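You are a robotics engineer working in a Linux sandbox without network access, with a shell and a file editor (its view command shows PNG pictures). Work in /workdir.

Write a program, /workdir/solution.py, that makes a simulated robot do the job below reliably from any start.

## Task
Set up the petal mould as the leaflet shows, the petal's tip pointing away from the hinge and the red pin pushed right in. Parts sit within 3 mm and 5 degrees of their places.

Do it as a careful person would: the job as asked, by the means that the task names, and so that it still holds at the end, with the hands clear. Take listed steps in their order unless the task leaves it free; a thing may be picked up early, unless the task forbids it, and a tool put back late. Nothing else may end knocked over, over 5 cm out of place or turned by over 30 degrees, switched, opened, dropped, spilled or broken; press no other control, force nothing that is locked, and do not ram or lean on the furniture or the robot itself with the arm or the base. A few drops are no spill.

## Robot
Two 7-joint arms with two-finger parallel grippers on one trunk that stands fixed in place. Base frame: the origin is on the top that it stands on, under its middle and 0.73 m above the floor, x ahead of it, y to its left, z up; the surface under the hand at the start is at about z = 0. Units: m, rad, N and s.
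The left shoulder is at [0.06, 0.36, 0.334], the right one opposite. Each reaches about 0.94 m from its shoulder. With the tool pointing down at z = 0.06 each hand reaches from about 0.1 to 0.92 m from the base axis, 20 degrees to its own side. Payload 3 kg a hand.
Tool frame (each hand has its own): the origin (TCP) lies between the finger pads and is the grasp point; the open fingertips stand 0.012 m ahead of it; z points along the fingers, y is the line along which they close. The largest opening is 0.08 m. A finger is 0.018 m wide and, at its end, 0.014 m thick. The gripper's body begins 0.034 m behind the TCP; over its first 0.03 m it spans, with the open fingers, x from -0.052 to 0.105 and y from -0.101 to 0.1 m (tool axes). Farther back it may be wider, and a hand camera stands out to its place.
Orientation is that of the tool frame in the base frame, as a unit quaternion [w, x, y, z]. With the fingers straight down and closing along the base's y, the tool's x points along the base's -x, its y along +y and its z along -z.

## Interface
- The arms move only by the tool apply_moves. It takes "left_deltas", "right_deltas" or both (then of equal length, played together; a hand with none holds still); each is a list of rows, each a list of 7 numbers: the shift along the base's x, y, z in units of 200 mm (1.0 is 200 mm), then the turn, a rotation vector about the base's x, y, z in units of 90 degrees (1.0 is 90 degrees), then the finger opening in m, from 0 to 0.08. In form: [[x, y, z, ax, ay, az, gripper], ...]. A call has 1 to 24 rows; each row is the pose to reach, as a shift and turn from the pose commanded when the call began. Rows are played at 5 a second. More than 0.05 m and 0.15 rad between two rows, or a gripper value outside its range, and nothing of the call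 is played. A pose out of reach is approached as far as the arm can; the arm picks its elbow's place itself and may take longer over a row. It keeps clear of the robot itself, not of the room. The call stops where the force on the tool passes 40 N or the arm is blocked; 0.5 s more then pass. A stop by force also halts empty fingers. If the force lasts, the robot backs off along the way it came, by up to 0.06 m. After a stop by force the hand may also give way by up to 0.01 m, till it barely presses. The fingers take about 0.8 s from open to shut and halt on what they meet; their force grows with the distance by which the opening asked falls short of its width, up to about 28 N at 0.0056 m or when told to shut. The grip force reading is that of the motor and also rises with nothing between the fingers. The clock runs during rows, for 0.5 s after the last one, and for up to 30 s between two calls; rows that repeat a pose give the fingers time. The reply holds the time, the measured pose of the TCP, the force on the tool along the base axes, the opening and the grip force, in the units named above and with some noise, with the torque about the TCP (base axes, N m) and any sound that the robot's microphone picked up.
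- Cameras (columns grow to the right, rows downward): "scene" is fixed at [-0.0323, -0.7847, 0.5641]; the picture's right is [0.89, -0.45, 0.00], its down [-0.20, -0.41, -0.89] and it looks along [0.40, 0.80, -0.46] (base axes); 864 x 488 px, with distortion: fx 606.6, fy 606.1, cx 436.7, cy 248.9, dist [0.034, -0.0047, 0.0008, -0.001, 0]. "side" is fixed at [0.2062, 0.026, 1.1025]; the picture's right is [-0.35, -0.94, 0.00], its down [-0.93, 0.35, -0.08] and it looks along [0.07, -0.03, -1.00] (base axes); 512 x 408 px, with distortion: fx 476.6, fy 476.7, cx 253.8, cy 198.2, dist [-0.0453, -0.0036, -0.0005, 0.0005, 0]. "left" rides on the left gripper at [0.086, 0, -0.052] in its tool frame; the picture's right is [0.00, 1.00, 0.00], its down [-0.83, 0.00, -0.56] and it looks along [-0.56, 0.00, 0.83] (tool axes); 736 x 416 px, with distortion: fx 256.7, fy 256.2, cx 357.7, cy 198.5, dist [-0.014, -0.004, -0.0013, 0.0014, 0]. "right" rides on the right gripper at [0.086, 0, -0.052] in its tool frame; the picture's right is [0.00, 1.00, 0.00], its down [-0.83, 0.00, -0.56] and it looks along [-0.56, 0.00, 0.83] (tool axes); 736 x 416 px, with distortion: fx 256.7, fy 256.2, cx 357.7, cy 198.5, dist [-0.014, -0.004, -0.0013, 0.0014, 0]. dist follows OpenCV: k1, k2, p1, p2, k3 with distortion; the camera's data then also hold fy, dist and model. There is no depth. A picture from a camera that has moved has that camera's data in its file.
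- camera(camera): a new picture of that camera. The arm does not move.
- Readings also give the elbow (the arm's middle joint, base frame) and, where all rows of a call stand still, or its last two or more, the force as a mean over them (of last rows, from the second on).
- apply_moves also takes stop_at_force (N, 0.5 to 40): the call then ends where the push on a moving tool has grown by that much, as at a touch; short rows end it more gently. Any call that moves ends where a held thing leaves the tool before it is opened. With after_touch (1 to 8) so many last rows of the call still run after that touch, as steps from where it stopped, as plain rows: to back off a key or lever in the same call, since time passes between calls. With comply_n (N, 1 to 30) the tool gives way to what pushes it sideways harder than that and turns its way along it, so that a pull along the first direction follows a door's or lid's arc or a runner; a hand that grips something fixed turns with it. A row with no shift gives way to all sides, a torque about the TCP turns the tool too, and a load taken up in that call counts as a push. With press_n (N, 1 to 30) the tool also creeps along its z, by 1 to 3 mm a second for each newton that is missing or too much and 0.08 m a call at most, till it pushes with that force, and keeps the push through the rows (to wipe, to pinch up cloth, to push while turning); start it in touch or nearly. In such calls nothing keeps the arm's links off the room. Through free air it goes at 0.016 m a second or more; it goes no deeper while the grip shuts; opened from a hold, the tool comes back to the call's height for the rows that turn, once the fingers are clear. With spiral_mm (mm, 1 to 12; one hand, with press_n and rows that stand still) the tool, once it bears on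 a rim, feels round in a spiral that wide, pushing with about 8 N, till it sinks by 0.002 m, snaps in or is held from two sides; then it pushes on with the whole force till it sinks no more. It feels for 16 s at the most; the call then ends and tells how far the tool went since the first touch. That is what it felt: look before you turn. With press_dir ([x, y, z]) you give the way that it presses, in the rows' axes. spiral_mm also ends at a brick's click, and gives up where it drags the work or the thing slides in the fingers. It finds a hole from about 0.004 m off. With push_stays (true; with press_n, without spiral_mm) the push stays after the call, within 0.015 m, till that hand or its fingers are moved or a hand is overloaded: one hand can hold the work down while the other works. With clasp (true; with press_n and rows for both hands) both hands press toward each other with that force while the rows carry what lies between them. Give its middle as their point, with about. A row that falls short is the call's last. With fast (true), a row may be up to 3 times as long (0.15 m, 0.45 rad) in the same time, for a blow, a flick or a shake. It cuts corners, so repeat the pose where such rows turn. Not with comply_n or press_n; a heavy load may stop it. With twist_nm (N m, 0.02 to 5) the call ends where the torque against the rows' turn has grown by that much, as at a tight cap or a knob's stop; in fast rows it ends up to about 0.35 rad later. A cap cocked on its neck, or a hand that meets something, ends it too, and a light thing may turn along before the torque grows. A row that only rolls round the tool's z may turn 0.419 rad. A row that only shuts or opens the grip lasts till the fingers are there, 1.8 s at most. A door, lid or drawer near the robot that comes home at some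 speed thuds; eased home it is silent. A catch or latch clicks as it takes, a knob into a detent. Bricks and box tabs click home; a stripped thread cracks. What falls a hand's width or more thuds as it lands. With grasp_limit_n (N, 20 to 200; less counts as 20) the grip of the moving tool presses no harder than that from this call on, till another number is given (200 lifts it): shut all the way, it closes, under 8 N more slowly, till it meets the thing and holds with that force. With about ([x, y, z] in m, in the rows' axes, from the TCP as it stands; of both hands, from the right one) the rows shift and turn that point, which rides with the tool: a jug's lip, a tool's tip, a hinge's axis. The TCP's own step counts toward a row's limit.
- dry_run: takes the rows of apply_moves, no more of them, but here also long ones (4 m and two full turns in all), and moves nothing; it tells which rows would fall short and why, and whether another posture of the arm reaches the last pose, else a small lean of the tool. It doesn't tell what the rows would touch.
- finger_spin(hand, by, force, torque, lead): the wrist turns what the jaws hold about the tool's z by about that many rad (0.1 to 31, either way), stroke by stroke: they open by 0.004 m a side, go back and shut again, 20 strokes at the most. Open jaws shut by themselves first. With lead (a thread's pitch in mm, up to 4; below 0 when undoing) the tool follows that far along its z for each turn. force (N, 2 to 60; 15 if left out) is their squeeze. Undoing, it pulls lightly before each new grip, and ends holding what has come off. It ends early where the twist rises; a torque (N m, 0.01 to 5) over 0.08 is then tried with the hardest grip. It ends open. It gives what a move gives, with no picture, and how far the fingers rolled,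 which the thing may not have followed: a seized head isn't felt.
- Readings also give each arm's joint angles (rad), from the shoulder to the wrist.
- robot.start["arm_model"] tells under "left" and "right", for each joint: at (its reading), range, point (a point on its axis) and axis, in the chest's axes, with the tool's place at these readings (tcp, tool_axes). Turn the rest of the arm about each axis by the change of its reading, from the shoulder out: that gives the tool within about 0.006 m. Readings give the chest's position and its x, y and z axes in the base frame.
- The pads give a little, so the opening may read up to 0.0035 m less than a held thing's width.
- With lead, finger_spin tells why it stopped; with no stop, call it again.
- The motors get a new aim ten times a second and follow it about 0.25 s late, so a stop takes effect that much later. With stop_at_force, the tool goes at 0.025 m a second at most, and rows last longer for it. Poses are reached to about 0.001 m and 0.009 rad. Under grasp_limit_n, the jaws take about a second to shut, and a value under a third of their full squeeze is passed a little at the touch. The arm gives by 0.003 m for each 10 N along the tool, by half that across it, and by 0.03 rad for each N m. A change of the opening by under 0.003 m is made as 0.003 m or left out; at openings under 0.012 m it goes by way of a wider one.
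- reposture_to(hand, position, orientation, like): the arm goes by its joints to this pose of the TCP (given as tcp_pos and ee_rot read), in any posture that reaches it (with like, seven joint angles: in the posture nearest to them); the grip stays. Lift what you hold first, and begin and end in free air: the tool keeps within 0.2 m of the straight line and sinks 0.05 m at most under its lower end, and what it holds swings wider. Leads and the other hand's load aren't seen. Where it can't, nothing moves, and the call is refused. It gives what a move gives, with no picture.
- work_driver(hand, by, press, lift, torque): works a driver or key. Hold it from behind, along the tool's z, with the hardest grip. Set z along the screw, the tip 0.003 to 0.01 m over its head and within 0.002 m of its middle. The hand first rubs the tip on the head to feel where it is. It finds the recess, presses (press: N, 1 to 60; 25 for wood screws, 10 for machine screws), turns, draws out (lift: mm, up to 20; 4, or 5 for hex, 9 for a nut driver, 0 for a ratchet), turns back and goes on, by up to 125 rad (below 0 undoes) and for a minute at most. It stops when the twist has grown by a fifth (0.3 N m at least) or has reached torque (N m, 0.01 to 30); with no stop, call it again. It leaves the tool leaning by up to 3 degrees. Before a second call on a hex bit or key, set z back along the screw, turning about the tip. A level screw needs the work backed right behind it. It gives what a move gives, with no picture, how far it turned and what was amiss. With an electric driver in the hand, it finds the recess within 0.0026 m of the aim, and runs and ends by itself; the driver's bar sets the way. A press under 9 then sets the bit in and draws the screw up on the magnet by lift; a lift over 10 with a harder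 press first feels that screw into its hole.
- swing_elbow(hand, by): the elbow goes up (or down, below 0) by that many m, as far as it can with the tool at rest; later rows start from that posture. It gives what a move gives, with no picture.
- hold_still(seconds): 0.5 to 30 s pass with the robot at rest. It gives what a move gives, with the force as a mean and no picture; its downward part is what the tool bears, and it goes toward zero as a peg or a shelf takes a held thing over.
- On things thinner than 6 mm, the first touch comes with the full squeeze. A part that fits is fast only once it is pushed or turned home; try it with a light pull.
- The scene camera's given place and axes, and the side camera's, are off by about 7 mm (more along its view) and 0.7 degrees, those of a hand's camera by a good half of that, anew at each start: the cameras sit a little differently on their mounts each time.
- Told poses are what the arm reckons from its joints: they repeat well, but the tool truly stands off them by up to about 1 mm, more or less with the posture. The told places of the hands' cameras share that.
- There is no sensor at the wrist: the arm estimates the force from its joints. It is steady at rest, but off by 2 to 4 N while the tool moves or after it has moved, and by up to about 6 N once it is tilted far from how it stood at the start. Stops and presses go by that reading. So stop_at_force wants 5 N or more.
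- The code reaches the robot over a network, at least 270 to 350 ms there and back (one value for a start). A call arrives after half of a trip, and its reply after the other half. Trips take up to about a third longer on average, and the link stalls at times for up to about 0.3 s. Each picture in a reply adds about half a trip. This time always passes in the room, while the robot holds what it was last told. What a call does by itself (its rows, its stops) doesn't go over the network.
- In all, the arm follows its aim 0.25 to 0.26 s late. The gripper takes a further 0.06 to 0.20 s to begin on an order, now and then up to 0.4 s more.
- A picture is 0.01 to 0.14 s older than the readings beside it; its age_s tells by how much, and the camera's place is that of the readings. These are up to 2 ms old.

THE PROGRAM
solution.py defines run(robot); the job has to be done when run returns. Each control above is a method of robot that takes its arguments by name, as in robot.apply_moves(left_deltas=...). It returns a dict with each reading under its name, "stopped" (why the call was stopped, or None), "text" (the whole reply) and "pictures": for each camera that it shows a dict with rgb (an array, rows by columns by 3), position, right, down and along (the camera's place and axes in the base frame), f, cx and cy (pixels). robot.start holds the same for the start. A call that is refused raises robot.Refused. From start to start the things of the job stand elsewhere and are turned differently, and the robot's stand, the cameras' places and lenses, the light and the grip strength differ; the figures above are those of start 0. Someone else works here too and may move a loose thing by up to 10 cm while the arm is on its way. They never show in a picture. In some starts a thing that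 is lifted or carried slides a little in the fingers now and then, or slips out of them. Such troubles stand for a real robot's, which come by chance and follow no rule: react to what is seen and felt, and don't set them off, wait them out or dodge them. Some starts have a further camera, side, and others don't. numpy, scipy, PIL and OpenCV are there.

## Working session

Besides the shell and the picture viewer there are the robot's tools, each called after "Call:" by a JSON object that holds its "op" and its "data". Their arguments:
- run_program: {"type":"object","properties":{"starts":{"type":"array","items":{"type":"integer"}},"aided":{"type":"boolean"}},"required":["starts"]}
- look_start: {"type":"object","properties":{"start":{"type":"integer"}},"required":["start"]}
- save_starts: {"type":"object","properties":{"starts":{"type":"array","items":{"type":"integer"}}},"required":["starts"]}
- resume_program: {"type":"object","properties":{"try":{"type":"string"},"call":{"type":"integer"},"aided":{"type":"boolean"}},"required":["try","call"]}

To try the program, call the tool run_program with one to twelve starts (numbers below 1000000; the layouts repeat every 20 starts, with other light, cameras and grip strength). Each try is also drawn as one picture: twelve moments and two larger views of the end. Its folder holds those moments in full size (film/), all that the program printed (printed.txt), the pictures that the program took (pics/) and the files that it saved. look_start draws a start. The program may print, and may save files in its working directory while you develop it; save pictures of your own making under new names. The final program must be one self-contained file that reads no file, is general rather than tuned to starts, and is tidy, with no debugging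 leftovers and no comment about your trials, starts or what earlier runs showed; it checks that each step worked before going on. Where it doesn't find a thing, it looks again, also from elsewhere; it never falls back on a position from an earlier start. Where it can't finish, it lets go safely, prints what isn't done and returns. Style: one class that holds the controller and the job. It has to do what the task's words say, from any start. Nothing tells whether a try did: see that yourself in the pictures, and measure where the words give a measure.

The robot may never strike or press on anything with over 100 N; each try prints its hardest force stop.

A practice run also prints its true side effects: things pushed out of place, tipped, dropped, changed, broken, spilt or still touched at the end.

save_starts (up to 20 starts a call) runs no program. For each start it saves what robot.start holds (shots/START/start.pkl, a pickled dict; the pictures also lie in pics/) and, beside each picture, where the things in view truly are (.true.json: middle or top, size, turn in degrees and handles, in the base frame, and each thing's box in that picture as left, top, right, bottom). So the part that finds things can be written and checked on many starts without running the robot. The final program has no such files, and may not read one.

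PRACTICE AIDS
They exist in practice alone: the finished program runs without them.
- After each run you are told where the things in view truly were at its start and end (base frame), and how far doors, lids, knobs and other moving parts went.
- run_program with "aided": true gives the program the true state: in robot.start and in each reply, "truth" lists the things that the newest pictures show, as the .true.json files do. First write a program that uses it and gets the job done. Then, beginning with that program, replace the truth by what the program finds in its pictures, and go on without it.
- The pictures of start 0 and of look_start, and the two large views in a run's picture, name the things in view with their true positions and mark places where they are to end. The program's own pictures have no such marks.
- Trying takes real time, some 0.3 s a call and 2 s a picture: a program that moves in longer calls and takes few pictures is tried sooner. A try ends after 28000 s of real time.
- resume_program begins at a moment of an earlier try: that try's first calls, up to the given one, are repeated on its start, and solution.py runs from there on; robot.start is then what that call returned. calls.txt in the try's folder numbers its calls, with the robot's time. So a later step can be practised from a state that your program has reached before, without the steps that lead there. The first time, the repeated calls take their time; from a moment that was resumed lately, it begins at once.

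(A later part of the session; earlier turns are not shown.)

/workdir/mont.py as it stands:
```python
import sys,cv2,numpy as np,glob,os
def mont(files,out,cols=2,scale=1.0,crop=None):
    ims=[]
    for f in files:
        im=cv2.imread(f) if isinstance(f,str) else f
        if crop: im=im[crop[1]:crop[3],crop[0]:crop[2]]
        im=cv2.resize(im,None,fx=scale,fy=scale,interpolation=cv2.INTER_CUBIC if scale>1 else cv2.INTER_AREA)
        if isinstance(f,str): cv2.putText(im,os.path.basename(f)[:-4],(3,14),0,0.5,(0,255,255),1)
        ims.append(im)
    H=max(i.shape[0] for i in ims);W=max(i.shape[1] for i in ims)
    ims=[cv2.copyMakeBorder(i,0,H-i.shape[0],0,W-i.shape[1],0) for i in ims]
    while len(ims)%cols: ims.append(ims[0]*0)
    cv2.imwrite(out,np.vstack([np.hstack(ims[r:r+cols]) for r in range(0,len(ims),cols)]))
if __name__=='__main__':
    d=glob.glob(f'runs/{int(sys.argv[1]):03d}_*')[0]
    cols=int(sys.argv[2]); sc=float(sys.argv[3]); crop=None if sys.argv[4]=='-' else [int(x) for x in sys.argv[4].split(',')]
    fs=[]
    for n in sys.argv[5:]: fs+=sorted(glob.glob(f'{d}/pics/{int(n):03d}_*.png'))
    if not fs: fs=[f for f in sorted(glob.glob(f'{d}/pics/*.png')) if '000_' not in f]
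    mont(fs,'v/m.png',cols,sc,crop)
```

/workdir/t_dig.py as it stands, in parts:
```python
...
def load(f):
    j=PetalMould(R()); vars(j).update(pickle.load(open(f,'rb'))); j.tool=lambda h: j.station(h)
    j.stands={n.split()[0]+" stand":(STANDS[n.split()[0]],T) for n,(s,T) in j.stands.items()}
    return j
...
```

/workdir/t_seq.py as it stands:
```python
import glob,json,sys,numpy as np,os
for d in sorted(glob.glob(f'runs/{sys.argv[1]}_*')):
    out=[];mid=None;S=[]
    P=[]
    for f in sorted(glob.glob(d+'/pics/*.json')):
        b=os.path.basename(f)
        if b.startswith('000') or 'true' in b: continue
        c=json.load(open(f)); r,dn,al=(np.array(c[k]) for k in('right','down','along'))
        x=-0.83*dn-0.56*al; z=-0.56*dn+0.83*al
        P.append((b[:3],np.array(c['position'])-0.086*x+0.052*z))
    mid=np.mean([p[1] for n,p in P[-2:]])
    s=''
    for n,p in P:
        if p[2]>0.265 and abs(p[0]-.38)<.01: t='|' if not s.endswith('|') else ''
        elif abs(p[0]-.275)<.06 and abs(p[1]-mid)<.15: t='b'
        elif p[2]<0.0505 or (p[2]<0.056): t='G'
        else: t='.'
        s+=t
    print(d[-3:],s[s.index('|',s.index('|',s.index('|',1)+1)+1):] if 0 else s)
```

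Call:
{"op": "run_program", "data": {"starts": [248,249,250,251,252,253,254,255,256,257,258,259]}}

```text
start 248: the program ran to its end; ended at 570 s after 278 calls; force stops 0; side effects: none; picture: runs/050_start248/film.png
truly, at the start (base frame, m): drain grid middle [0.365, 0.32, 0.023], turned -90.0 degrees; wire sieve plate middle [0.365, -0.26, 0.022], turned -90.0 degrees; petal deckle middle [0.438, 0.328, 0.019], turned 88.0 degrees; petal plunger middle [0.437, 0.09, 0.033], turned -153.0 degrees; press lever middle [0.456, -0.319, 0.03], turned 80.0 degrees; hinge pin middle [0.452, -0.07, 0.027], turned -90.0 degrees; iron weight middle [0.418, -0.007, 0.022], turned -102.0 degrees; petal mould leaflet middle [0.632, 0.118, 0.133], turned -91.0 degrees; blue craft board middle [0.35, 0.03, 0.014], turned -90.0 degrees; mould base middle [0.275, 0.035, 0.063], turned -90.0 degrees
truly, at the end (base frame, m): drain grid middle [0.275, 0.03, 0.033], turned 90.0 degrees; wire sieve plate middle [0.275, 0.03, 0.04], turned -90.0 degrees; petal deckle middle [0.276, 0.031, 0.053], turned -90.0 degrees; petal plunger middle [0.276, 0.031, 0.067], turned -91.0 degrees; press lever middle [0.274, 0.042, 0.112], turned -90.0 degrees; hinge pin middle [0.27, 0.135, 0.102], turned -90.0 degrees; iron weight middle [0.275, -0.05, 0.123], turned -161.0 degrees; petal mould leaflet middle [0.632, 0.118, 0.133], turned -91.0 degrees; mould base middle [0.275, 0.035, 0.063], turned -90.0 degrees; blue craft board middle [0.35, 0.03, 0.014], turned -90.0 degrees

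start 249: the program ran to its end; ended at 473 s after 232 calls; force stops 0; side effects: none; picture: runs/050_start249/film.png
truly, at the start (base frame, m): drain grid middle [0.365, 0.32, 0.023], turned -90.0 degrees; wire sieve plate middle [0.365, -0.26, 0.022], turned -90.0 degrees; petal deckle middle [0.512, 0.379, 0.019], turned -45.0 degrees; petal plunger middle [0.408, 0.165, 0.033], turned 69.0 degrees; press lever middle [0.527, -0.308, 0.029], turned 2.0 degrees; hinge pin middle [0.452, -0.07, 0.027], turned -90.0 degrees; iron weight middle [0.402, -0.146, 0.022], turned 74.0 degrees; petal mould leaflet middle [0.625, 0.03, 0.133], turned -90.0 degrees; blue craft board middle [0.35, 0.03, 0.014], turned -90.0 degrees; mould base middle [0.275, 0.035, 0.063], turned -90.0 degrees
truly, at the end (base frame, m): drain grid middle [0.275, 0.031, 0.033], turned -90.0 degrees; wire sieve plate middle [0.275, 0.03, 0.04], turned -90.0 degrees; petal deckle middle [0.276, 0.031, 0.053], turned -90.0 degrees; petal plunger middle [0.276, 0.031, 0.067], turned -91.0 degrees; press lever middle [0.275, 0.042, 0.112], turned -90.0 degrees; hinge pin middle [0.27, 0.134, 0.102], turned -90.0 degrees; iron weight middle [0.276, -0.051, 0.123], turned -22.0 degrees; mould base middle [0.275, 0.035, 0.063], turned -90.0 degrees; blue craft board middle [0.35, 0.03, 0.014], turned -90.0 degrees; petal mould leaflet middle [0.625, 0.03, 0.133], turned -90.0 degrees

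start 250: the program ran to its end; ended at 529 s after 264 calls; force stops 0; side effects: none; picture: runs/050_start250/film.png
truly, at the start (base frame, m): drain grid middle [0.365, 0.32, 0.023], turned -90.0 degrees; wire sieve plate middle [0.365, -0.26, 0.022], turned -90.0 degrees; petal deckle middle [0.484, 0.333, 0.019], turned 143.0 degrees; petal plunger middle [0.446, 0.16, 0.033], turned -170.0 degrees; press lever middle [0.465, -0.247, 0.03], turned -90.0 degrees; hinge pin middle [0.452, -0.07, 0.027], turned -90.0 degrees; iron weight middle [0.38, 0.038, 0.022], turned 165.0 degrees; petal mould leaflet middle [0.625, 0.03, 0.133], turned -90.0 degrees; blue craft board middle [0.35, 0.03, 0.014], turned -90.0 degrees; mould base middle [0.275, 0.035, 0.063], turned -90.0 degrees
truly, at the end (base frame, m): drain grid middle [0.274, 0.031, 0.033], turned -90.0 degrees; wire sieve plate middle [0.275, 0.031, 0.04], turned -90.0 degrees; petal deckle middle [0.275, 0.03, 0.053], turned -90.0 degrees; petal plunger middle [0.275, 0.03, 0.067], turned -91.0 degrees; press lever middle [0.275, 0.043, 0.112], turned -90.0 degrees; hinge pin middle [0.27, 0.135, 0.102], turned -90.0 degrees; iron weight middle [0.275, -0.05, 0.123], turned 99.0 degrees; mould base middle [0.275, 0.035, 0.063], turned -90.0 degrees; blue craft board middle [0.35, 0.03, 0.014], turned -90.0 degrees; petal mould leaflet middle [0.625, 0.03, 0.133], turned -90.0 degrees

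start 251: the program ran to its end; ended at 749 s after 343 calls; force stops 0; side effects: none; picture: runs/050_start251/film.png
truly, at the start (base frame, m): drain grid middle [0.365, 0.32, 0.023], turned -90.0 degrees; wire sieve plate middle [0.365, -0.26, 0.022], turned -90.0 degrees; petal deckle middle [0.49, 0.38, 0.019], turned 39.0 degrees; petal plunger middle [0.45, 0.052, 0.033], turned 33.0 degrees; press lever middle [0.463, -0.307, 0.03], turned 91.0 degrees; hinge pin middle [0.452, -0.07, 0.027], turned -90.0 degrees; iron weight middle [0.41, -0.137, 0.022], turned 121.0 degrees; petal mould leaflet middle [0.63, 0.005, 0.133], turned -90.0 degrees
truly, at the end (base frame, m): drain grid middle [0.275, 0.03, 0.033], turned -90.0 degrees; wire sieve plate middle [0.275, 0.031, 0.04], turned -90.0 degrees; petal deckle middle [0.276, 0.031, 0.053], turned -90.0 degrees; petal plunger middle [0.276, 0.03, 0.067], turned -91.0 degrees; press lever middle [0.275, 0.043, 0.112], turned -90.0 degrees; hinge pin middle [0.271, 0.135, 0.102], turned -91.0 degrees; iron weight middle [0.275, -0.051, 0.123], turned 34.0 degrees; mould base middle [0.275, 0.035, 0.063], turned -90.0 degrees; blue craft board middle [0.35, 0.03, 0.014], turned -90.0 degrees; petal mould leaflet middle [0.63, 0.005, 0.133], turned -90.0 degrees

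start 252: the program ran to its end; ended at 524 s after 260 calls; force stops 0; side effects: none; picture: runs/050_start252/film.png
truly, at the start (base frame, m): drain grid middle [0.365, 0.32, 0.023], turned -90.0 degrees; wire sieve plate middle [0.365, -0.26, 0.022], turned -90.0 degrees; petal deckle middle [0.477, 0.332, 0.019], turned -124.0 degrees; petal plunger middle [0.411, 0.088, 0.033], turned -157.0 degrees; press lever middle [0.443, -0.2, 0.03], turned 87.0 degrees; hinge pin middle [0.452, -0.07, 0.027], turned -90.0 degrees; iron weight middle [0.406, -0.015, 0.022], turned 144.0 degrees; petal mould leaflet middle [0.625, 0.03, 0.133], turned -90.0 degrees; mould base middle [0.275, 0.035, 0.063], turned -90.0 degrees; blue craft board middle [0.35, 0.03, 0.014], turned -90.0 degrees
truly, at the end (base frame, m): drain grid middle [0.275, 0.03, 0.033], turned 90.0 degrees; wire sieve plate middle [0.275, 0.03, 0.04], turned -90.0 degrees; petal deckle middle [0.276, 0.031, 0.053], turned -90.0 degrees; petal plunger middle [0.276, 0.03, 0.067], turned -91.0 degrees; press lever middle [0.275, 0.042, 0.112], turned -90.0 degrees; hinge pin middle [0.27, 0.135, 0.102], turned -89.0 degrees; iron weight middle [0.275, -0.05, 0.123], turned 86.0 degrees; mould base middle [0.275, 0.035, 0.063], turned -90.0 degrees; blue craft board middle [0.35, 0.03, 0.014], turned -90.0 degrees; petal mould leaflet middle [0.625, 0.03, 0.133], turned -90.0 degrees

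start 253: the program ran to its end; ended at 496 s after 255 calls; force stops 0; side effects: none; picture: runs/050_start253/film.png
truly, at the start (base frame, m): drain grid middle [0.365, 0.32, 0.023], turned -90.0 degrees; wire sieve plate middle [0.365, -0.26, 0.022], turned -90.0 degrees; petal deckle middle [0.494, 0.335, 0.019], turned -96.0 degrees; petal plunger middle [0.408, 0.082, 0.033], turned -51.0 degrees; press lever middle [0.437, -0.345, 0.03], turned 78.0 degrees; hinge pin middle [0.452, -0.07, 0.027], turned -90.0 degrees; iron weight middle [0.394, -0.023, 0.022], turned -180.0 degrees; petal mould leaflet middle [0.631, 0.028, 0.133], turned -90.0 degrees; blue craft board middle [0.35, 0.03, 0.014], turned -90.0 degrees; mould base middle [0.275, 0.035, 0.063], turned -90.0 degrees
truly, at the end (base frame, m): drain grid middle [0.275, 0.03, 0.033], turned -90.0 degrees; wire sieve plate middle [0.275, 0.03, 0.04], turned -90.0 degrees; petal deckle middle [0.276, 0.031, 0.053], turned -90.0 degrees; petal plunger middle [0.276, 0.03, 0.067], turned -91.0 degrees; press lever middle [0.275, 0.043, 0.112], turned -90.0 degrees; hinge pin middle [0.27, 0.135, 0.102], turned -90.0 degrees; iron weight middle [0.275, -0.05, 0.123], turned 121.0 degrees; mould base middle [0.275, 0.035, 0.063], turned -90.0 degrees; blue craft board middle [0.35, 0.03, 0.014], turned -90.0 degrees; petal mould leaflet middle [0.631, 0.028, 0.133], turned -90.0 degrees

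start 254: the program ran to its end; ended at 509 s after 248 calls; force stops 0; side effects: none; picture: runs/050_start254/film.png
truly, at the start (base frame, m): drain grid middle [0.365, 0.32, 0.023], turned -90.0 degrees; wire sieve plate middle [0.365, -0.26, 0.022], turned -90.0 degrees; petal deckle middle [0.486, 0.326, 0.019], turned 51.0 degrees; petal plunger middle [0.45, 0.129, 0.033], turned -90.0 degrees; press lever middle [0.465, -0.247, 0.03], turned -90.0 degrees; hinge pin middle [0.452, -0.07, 0.027], turned -90.0 degrees; iron weight middle [0.487, -0.011, 0.022], turned -70.0 degrees; petal mould leaflet middle [0.625, 0.03, 0.133], turned -90.0 degrees; mould base middle [0.275, 0.035, 0.063], turned -90.0 degrees; blue craft board middle [0.35, 0.03, 0.014], turned -90.0 degrees
truly, at the end (base frame, m): drain grid middle [0.274, 0.031, 0.033], turned 90.0 degrees; wire sieve plate middle [0.275, 0.03, 0.04], turned -90.0 degrees; petal deckle middle [0.276, 0.03, 0.053], turned -90.0 degrees; petal plunger middle [0.276, 0.03, 0.067], turned -90.0 degrees; press lever middle [0.274, 0.043, 0.112], turned -90.0 degrees; hinge pin middle [0.27, 0.135, 0.102], turned -90.0 degrees; iron weight middle [0.275, -0.051, 0.123], turned -139.0 degrees; mould base middle [0.275, 0.035, 0.063], turned -90.0 degrees; blue craft board middle [0.35, 0.03, 0.014], turned -90.0 degrees; petal mould leaflet middle [0.625, 0.03, 0.133], turned -90.0 degrees

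start 255: the program ran to its end; ended at 516 s after 249 calls; force stops 0; side effects: none; picture: runs/050_start255/film.png
truly, at the start (base frame, m): drain grid middle [0.365, 0.32, 0.023], turned -90.0 degrees; wire sieve plate middle [0.365, -0.26, 0.022], turned -90.0 degrees; petal deckle middle [0.474, 0.379, 0.019], turned -120.0 degrees; petal plunger middle [0.397, 0.117, 0.033], turned 132.0 degrees; press lever middle [0.465, -0.247, 0.03], turned -90.0 degrees; hinge pin middle [0.452, -0.07, 0.027], turned -90.0 degrees; iron weight middle [0.403, 0.007, 0.022], turned 81.0 degrees; petal mould leaflet middle [0.634, 0.001, 0.133], turned -91.0 degrees; blue craft board middle [0.35, 0.03, 0.014], turned -90.0 degrees; mould base middle [0.275, 0.035, 0.063], turned -90.0 degrees
truly, at the end (base frame, m): drain grid middle [0.275, 0.03, 0.033], turned -90.0 degrees; wire sieve plate middle [0.275, 0.03, 0.04], turned -90.0 degrees; petal deckle middle [0.275, 0.031, 0.053], turned -90.0 degrees; petal plunger middle [0.275, 0.031, 0.067], turned -89.0 degrees; press lever middle [0.275, 0.042, 0.112], turned -90.0 degrees; hinge pin middle [0.27, 0.135, 0.102], turned -89.0 degrees; iron weight middle [0.275, -0.051, 0.123], turned 16.0 degrees; mould base middle [0.275, 0.035, 0.063], turned -90.0 degrees; blue craft board middle [0.35, 0.03, 0.014], turned -90.0 degrees; petal mould leaflet middle [0.634, 0.001, 0.133], turned -91.0 degrees

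start 256: the program ran to its end; ended at 542 s after 260 calls; force stops 0; side effects: none; picture: runs/050_start256/film.png
truly, at the start (base frame, m): drain grid middle [0.365, 0.42, 0.023], turned -90.0 degrees; wire sieve plate middle [0.365, -0.16, 0.022], turned -90.0 degrees; petal deckle middle [0.472, 0.462, 0.019], turned 73.0 degrees; petal plunger middle [0.389, 0.239, 0.033], turned 69.0 degrees; press lever middle [0.511, -0.173, 0.03], turned 143.0 degrees; hinge pin middle [0.452, 0.03, 0.027], turned -90.0 degrees; iron weight middle [0.364, -0.045, 0.022], turned -83.0 degrees; petal mould leaflet middle [0.625, 0.13, 0.133], turned -90.0 degrees; blue craft board middle [0.35, 0.13, 0.014], turned -90.0 degrees
truly, at the end (base frame, m): drain grid middle [0.275, 0.13, 0.033], turned 90.0 degrees; wire sieve plate middle [0.275, 0.13, 0.04], turned -90.0 degrees; petal deckle middle [0.275, 0.13, 0.053], turned -90.0 degrees; petal plunger middle [0.275, 0.13, 0.067], turned -91.0 degrees; press lever middle [0.275, 0.143, 0.112], turned -90.0 degrees; hinge pin middle [0.27, 0.235, 0.102], turned -90.0 degrees; iron weight middle [0.275, 0.05, 0.123], turned 23.0 degrees; mould base middle [0.275, 0.135, 0.063], turned -90.0 degrees; blue craft board middle [0.35, 0.13, 0.014], turned -90.0 degrees; petal mould leaflet middle [0.625, 0.13, 0.133], turned -90.0 degrees

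start 257: the program ran to its end; ended at 486 s after 233 calls; force stops 0; side effects: none; picture: runs/050_start257/film.png
truly, at the start (base frame, m): drain grid middle [0.365, 0.32, 0.023], turned -90.0 degrees; wire sieve plate middle [0.365, -0.26, 0.022], turned -90.0 degrees; petal deckle middle [0.498, 0.356, 0.019], turned 35.0 degrees; petal plunger middle [0.429, 0.149, 0.033], turned 89.0 degrees; press lever middle [0.493, -0.305, 0.03], turned -96.0 degrees; hinge pin middle [0.452, -0.07, 0.027], turned -90.0 degrees; iron weight middle [0.401, 0.031, 0.022], turned 10.0 degrees; petal mould leaflet middle [0.628, 0.051, 0.133], turned -89.0 degrees; blue craft board middle [0.35, 0.03, 0.014], turned -90.0 degrees; mould base middle [0.275, 0.035, 0.063], turned -90.0 degrees
truly, at the end (base frame, m): drain grid middle [0.274, 0.03, 0.033], turned -90.0 degrees; wire sieve plate middle [0.275, 0.03, 0.04], turned -90.0 degrees; petal deckle middle [0.276, 0.031, 0.053], turned -90.0 degrees; petal plunger middle [0.276, 0.031, 0.067], turned -91.0 degrees; press lever middle [0.275, 0.043, 0.112], turned -90.0 degrees; hinge pin middle [0.27, 0.135, 0.102], turned -90.0 degrees; iron weight middle [0.275, -0.051, 0.123], turned -50.0 degrees; mould base middle [0.275, 0.035, 0.063], turned -90.0 degrees; blue craft board middle [0.35, 0.03, 0.014], turned -90.0 degrees; petal mould leaflet middle [0.628, 0.051, 0.133], turned -89.0 degrees

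start 258: the program ran to its end; ended at 571 s after 287 calls; force stops 0; side effects: none; picture: runs/050_start258/film.png
truly, at the start (base frame, m): drain grid middle [0.365, 0.32, 0.023], turned -90.0 degrees; wire sieve plate middle [0.365, -0.26, 0.022], turned -90.0 degrees; petal deckle middle [0.465, 0.3, 0.019], turned -90.0 degrees; petal plunger middle [0.404, 0.11, 0.033], turned 116.0 degrees; press lever middle [0.497, -0.293, 0.03], turned -140.0 degrees; hinge pin middle [0.452, -0.07, 0.027], turned -90.0 degrees; iron weight middle [0.326, -0.145, 0.022], turned 87.0 degrees; petal mould leaflet middle [0.625, 0.03, 0.133], turned -90.0 degrees; mould base middle [0.275, 0.035, 0.063], turned -90.0 degrees; blue craft board middle [0.35, 0.03, 0.014], turned -90.0 degrees
truly, at the end (base frame, m): drain grid middle [0.275, 0.03, 0.033], turned -90.0 degrees; wire sieve plate middle [0.275, 0.03, 0.04], turned -90.0 degrees; petal deckle middle [0.274, 0.031, 0.053], turned -90.0 degrees; petal plunger middle [0.274, 0.031, 0.067], turned -90.0 degrees; press lever middle [0.274, 0.043, 0.112], turned -90.0 degrees; hinge pin middle [0.27, 0.135, 0.102], turned -90.0 degrees; iron weight middle [0.275, -0.05, 0.123], turned 68.0 degrees; mould base middle [0.275, 0.035, 0.063], turned -90.0 degrees; blue craft board middle [0.35, 0.03, 0.014], turned -90.0 degrees; petal mould leaflet middle [0.625, 0.03, 0.133], turned -90.0 degrees

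start 259: the program ran to its end; ended at 559 s after 289 calls; force stops 0; side effects: none; picture: runs/050_start259/film.png
truly, at the start (base frame, m): drain grid middle [0.365, 0.37, 0.023], turned -90.0 degrees; wire sieve plate middle [0.365, -0.21, 0.022], turned -90.0 degrees; petal deckle middle [0.51, 0.423, 0.019], turned -74.0 degrees; petal plunger middle [0.447, 0.115, 0.033], turned 53.0 degrees; press lever middle [0.426, -0.271, 0.03], turned 85.0 degrees; hinge pin middle [0.452, -0.02, 0.027], turned -90.0 degrees; iron weight middle [0.379, 0.009, 0.022], turned -164.0 degrees; petal mould leaflet middle [0.625, 0.08, 0.133], turned -90.0 degrees; blue craft board middle [0.35, 0.08, 0.014], turned -90.0 degrees; mould base middle [0.275, 0.085, 0.063], turned -90.0 degrees
truly, at the end (base frame, m): drain grid middle [0.276, 0.081, 0.033], turned -90.0 degrees; wire sieve plate middle [0.274, 0.08, 0.04], turned -90.0 degrees; petal deckle middle [0.276, 0.081, 0.053], turned -90.0 degrees; petal plunger middle [0.276, 0.081, 0.067], turned -91.0 degrees; press lever middle [0.275, 0.093, 0.112], turned -90.0 degrees; hinge pin middle [0.27, 0.186, 0.102], turned -90.0 degrees; iron weight middle [0.276, 0.0, 0.123], turned 158.0 degrees; mould base middle [0.275, 0.085, 0.063], turned -90.0 degrees; blue craft board middle [0.35, 0.08, 0.014], turned -90.0 degrees; petal mould leaflet middle [0.625, 0.08, 0.133], turned -90.0 degrees
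```

```bash
cd /workdir; cat runs/050_*/printed.txt | wc -c; cmp solution.py runs/050_start259/solution.py && echo same-file; python3 t_seq.py 050; python3 - <<'E'
import glob,json,os,sys,numpy as np
sys.argv=['x']
from mont import mont
import cv2
ims=[];ends=[]
for d in sorted(glob.glob('runs/050_*')):
    P=[]
    for f in sorted(glob.glob(f'{d}/pics/*.json')):
        if '/000_' in f: continue
        c=json.load(open(f)); r,dn,al=(np.array(c[k]) for k in('right','down','along'))
        p=np.array(c['position'])-0.086*(-0.83*dn-0.56*al)+0.052*(-0.56*dn+0.83*al); P.append((f[:-4]+'png',p))
    im=cv2.resize(cv2.imread(P[-2][0])[0:150,0:250],None,fx=1.5,fy=1.5,interpolation=cv2.INTER_CUBIC); cv2.putText(im,d[-3:],(3,14),0,0.5,(0,255,255),1); ends.append(im)
    for i,(f,p) in enumerate(P[:-2]):
        if p[2]<0.056 and P[i+1][1][2]>0.265 and P[i-1][1][2]>0.056:
            n0=int(os.path.basename(f)[:3]); n1=int(os.path.basename(P[i+1][0])[:3]); print(d[-3:],n0,n1-n0)
            s=P[i+1][0] if p[1]>0.05 else P[i+2][0]
            a=cv2.resize(cv2.imread(f),None,fx=.4,fy=.4,interpolation=cv2.INTER_AREA); b=cv2.resize(cv2.imread(s)[:270,:] ,(453,166),interpolation=cv2.INTER_AREA)
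            im=np.hstack([a[:166],b]); cv2.putText(im,f'{d[-3:]} {n0}',(3,14),0,0.5,(0,255,255),1); ims.append(im)
mont(ims,'v/m.png',2); mont(ends,'v/ends.png',4)
E
```

```text
0
same-file
248 |bb|bb|....GG|..G.bbb|..G.bbb|..G.bb.bbb|..G.bbb|..G.bbb|..G..bb|..G.bbb|
249 |bb|bb|..G.bbb|..G.bbb|..G.bbb|..G.bbb|..G.bbb|..G..bb|..G.bbb|
250 |bb|bb|..G.bbb|..G.bbb|....GG|..G.bbb|..G.bbb|..G.bbb|..G..bb|..G.bbb|
251 |bb|bb|..G.bbb|..G.bbb|..G|..G|..G.bbb|..G.bbb|..G.bbb|..G|....GG|..|..G..bbbb|..G.bbb|
252 |bb|bb|..G.bbb|..G.bbb|..G.bbb|..G.bbb|....GG|..G.bbb|..G..bb|..G.bbb|
253 |bb|bb|..G.bbb|..G.bbb|..GG|..G.bbb|..G.bbb|..G.bbb|..G..bb|..G.bbb|
254 |bb|bb|..G.bbb|..G.bbb|..G.bbb|..G.bbb|..G.bbb|..G..bb|..G|..G.bbb|
255 |bb|bb|..G.bbb|..G.bbb|..G.bbb|..G.bbb|..G.bbb|..G...bbbb|..G.bbb|
256 |bb|bb|..G.bbb|..G.bbb|..G.bbb|..G.bbb|..GG|..G.bbb|..G..bb|..G.bbb|
257 |bb|bb|..G.bbb|..G.bbb|..G.bbb|..G.bbb|..G.bbb|..G..bb|..G.bbb|
258 |bb|bb|..G.bbb|..G.bbb|....GG|..G.bbb|..G.bbb|..G.bbb|..G..bb|......|....G.bbb|
259 |bb|bb|..G|..G.bbb|..G.bbb|..G.bbb|..G|..G|..G.bbb|..G.bbb|..G..bb|..G.bbb|
251 111 13
251 134 13
251 253 10
254 241 6
259 41 12
259 165 10
259 185 12
```

View /workdir/v/m.png

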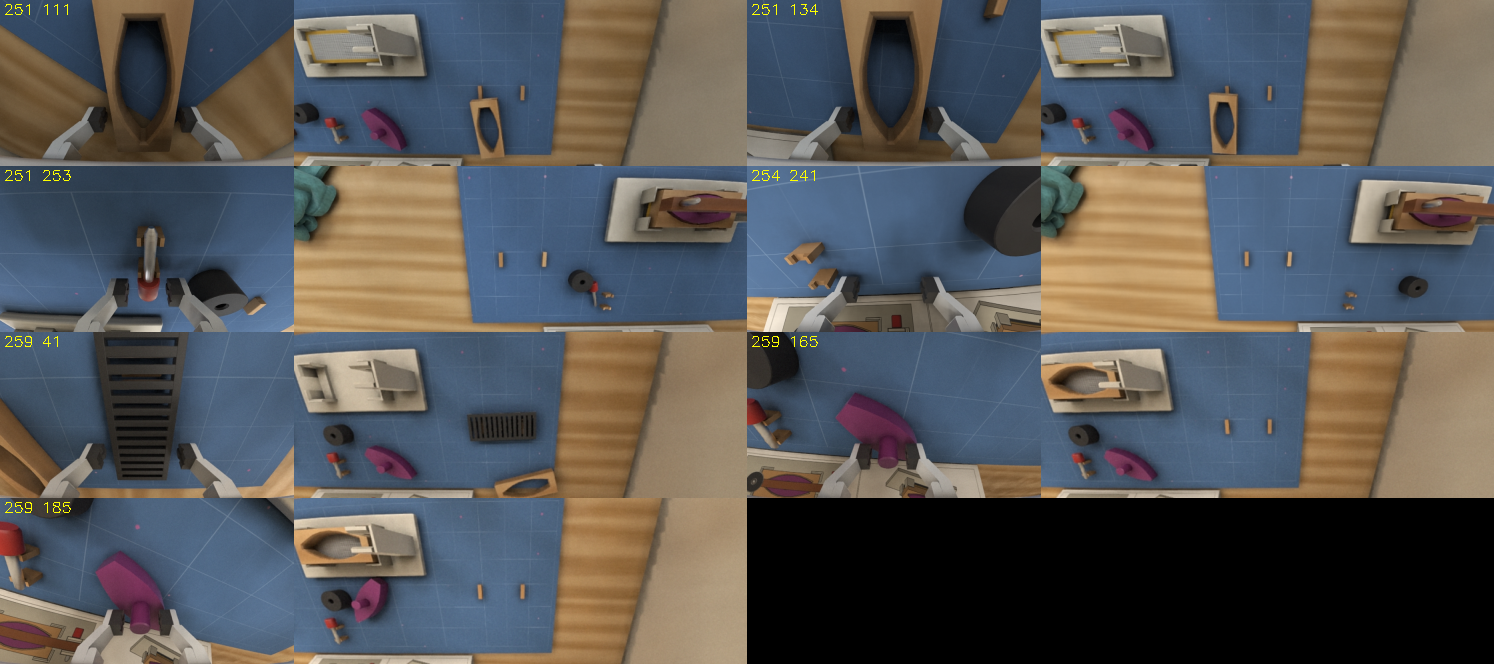

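View /workdir/v/ends.png

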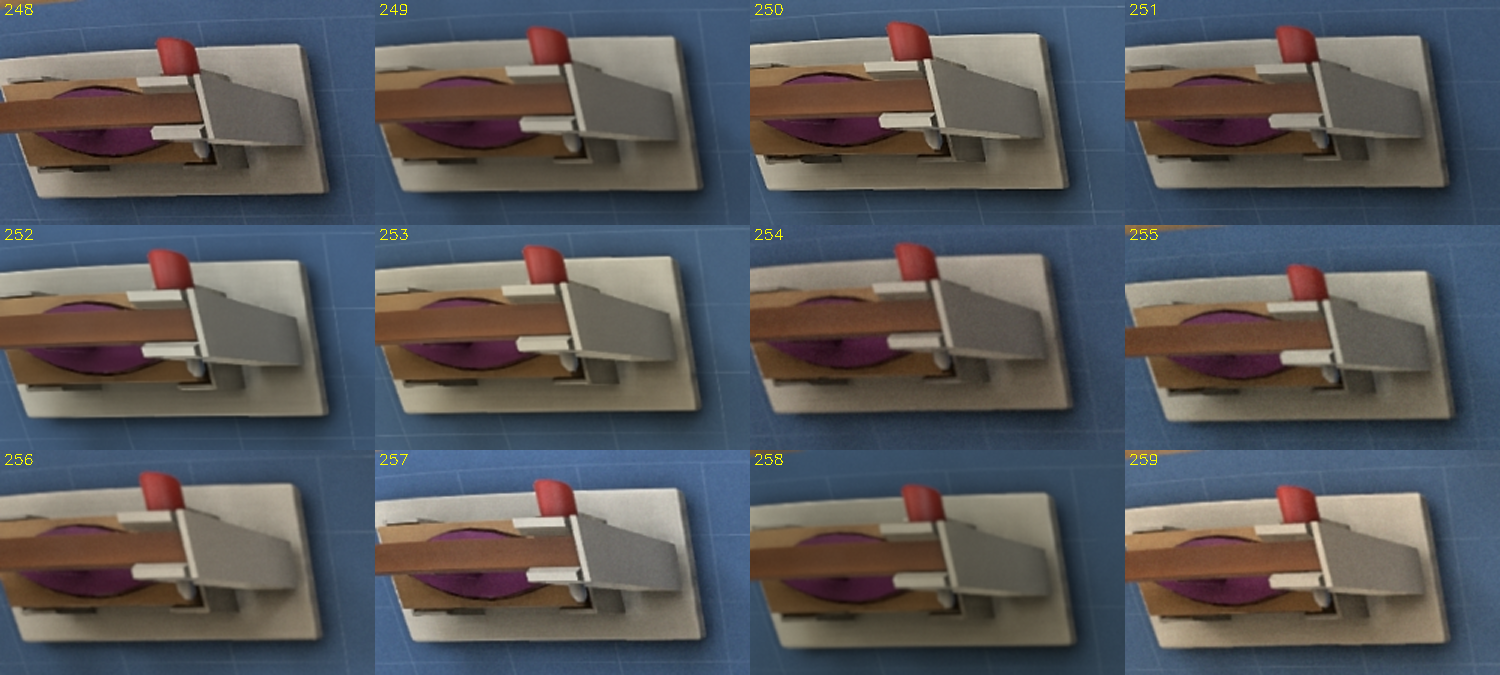

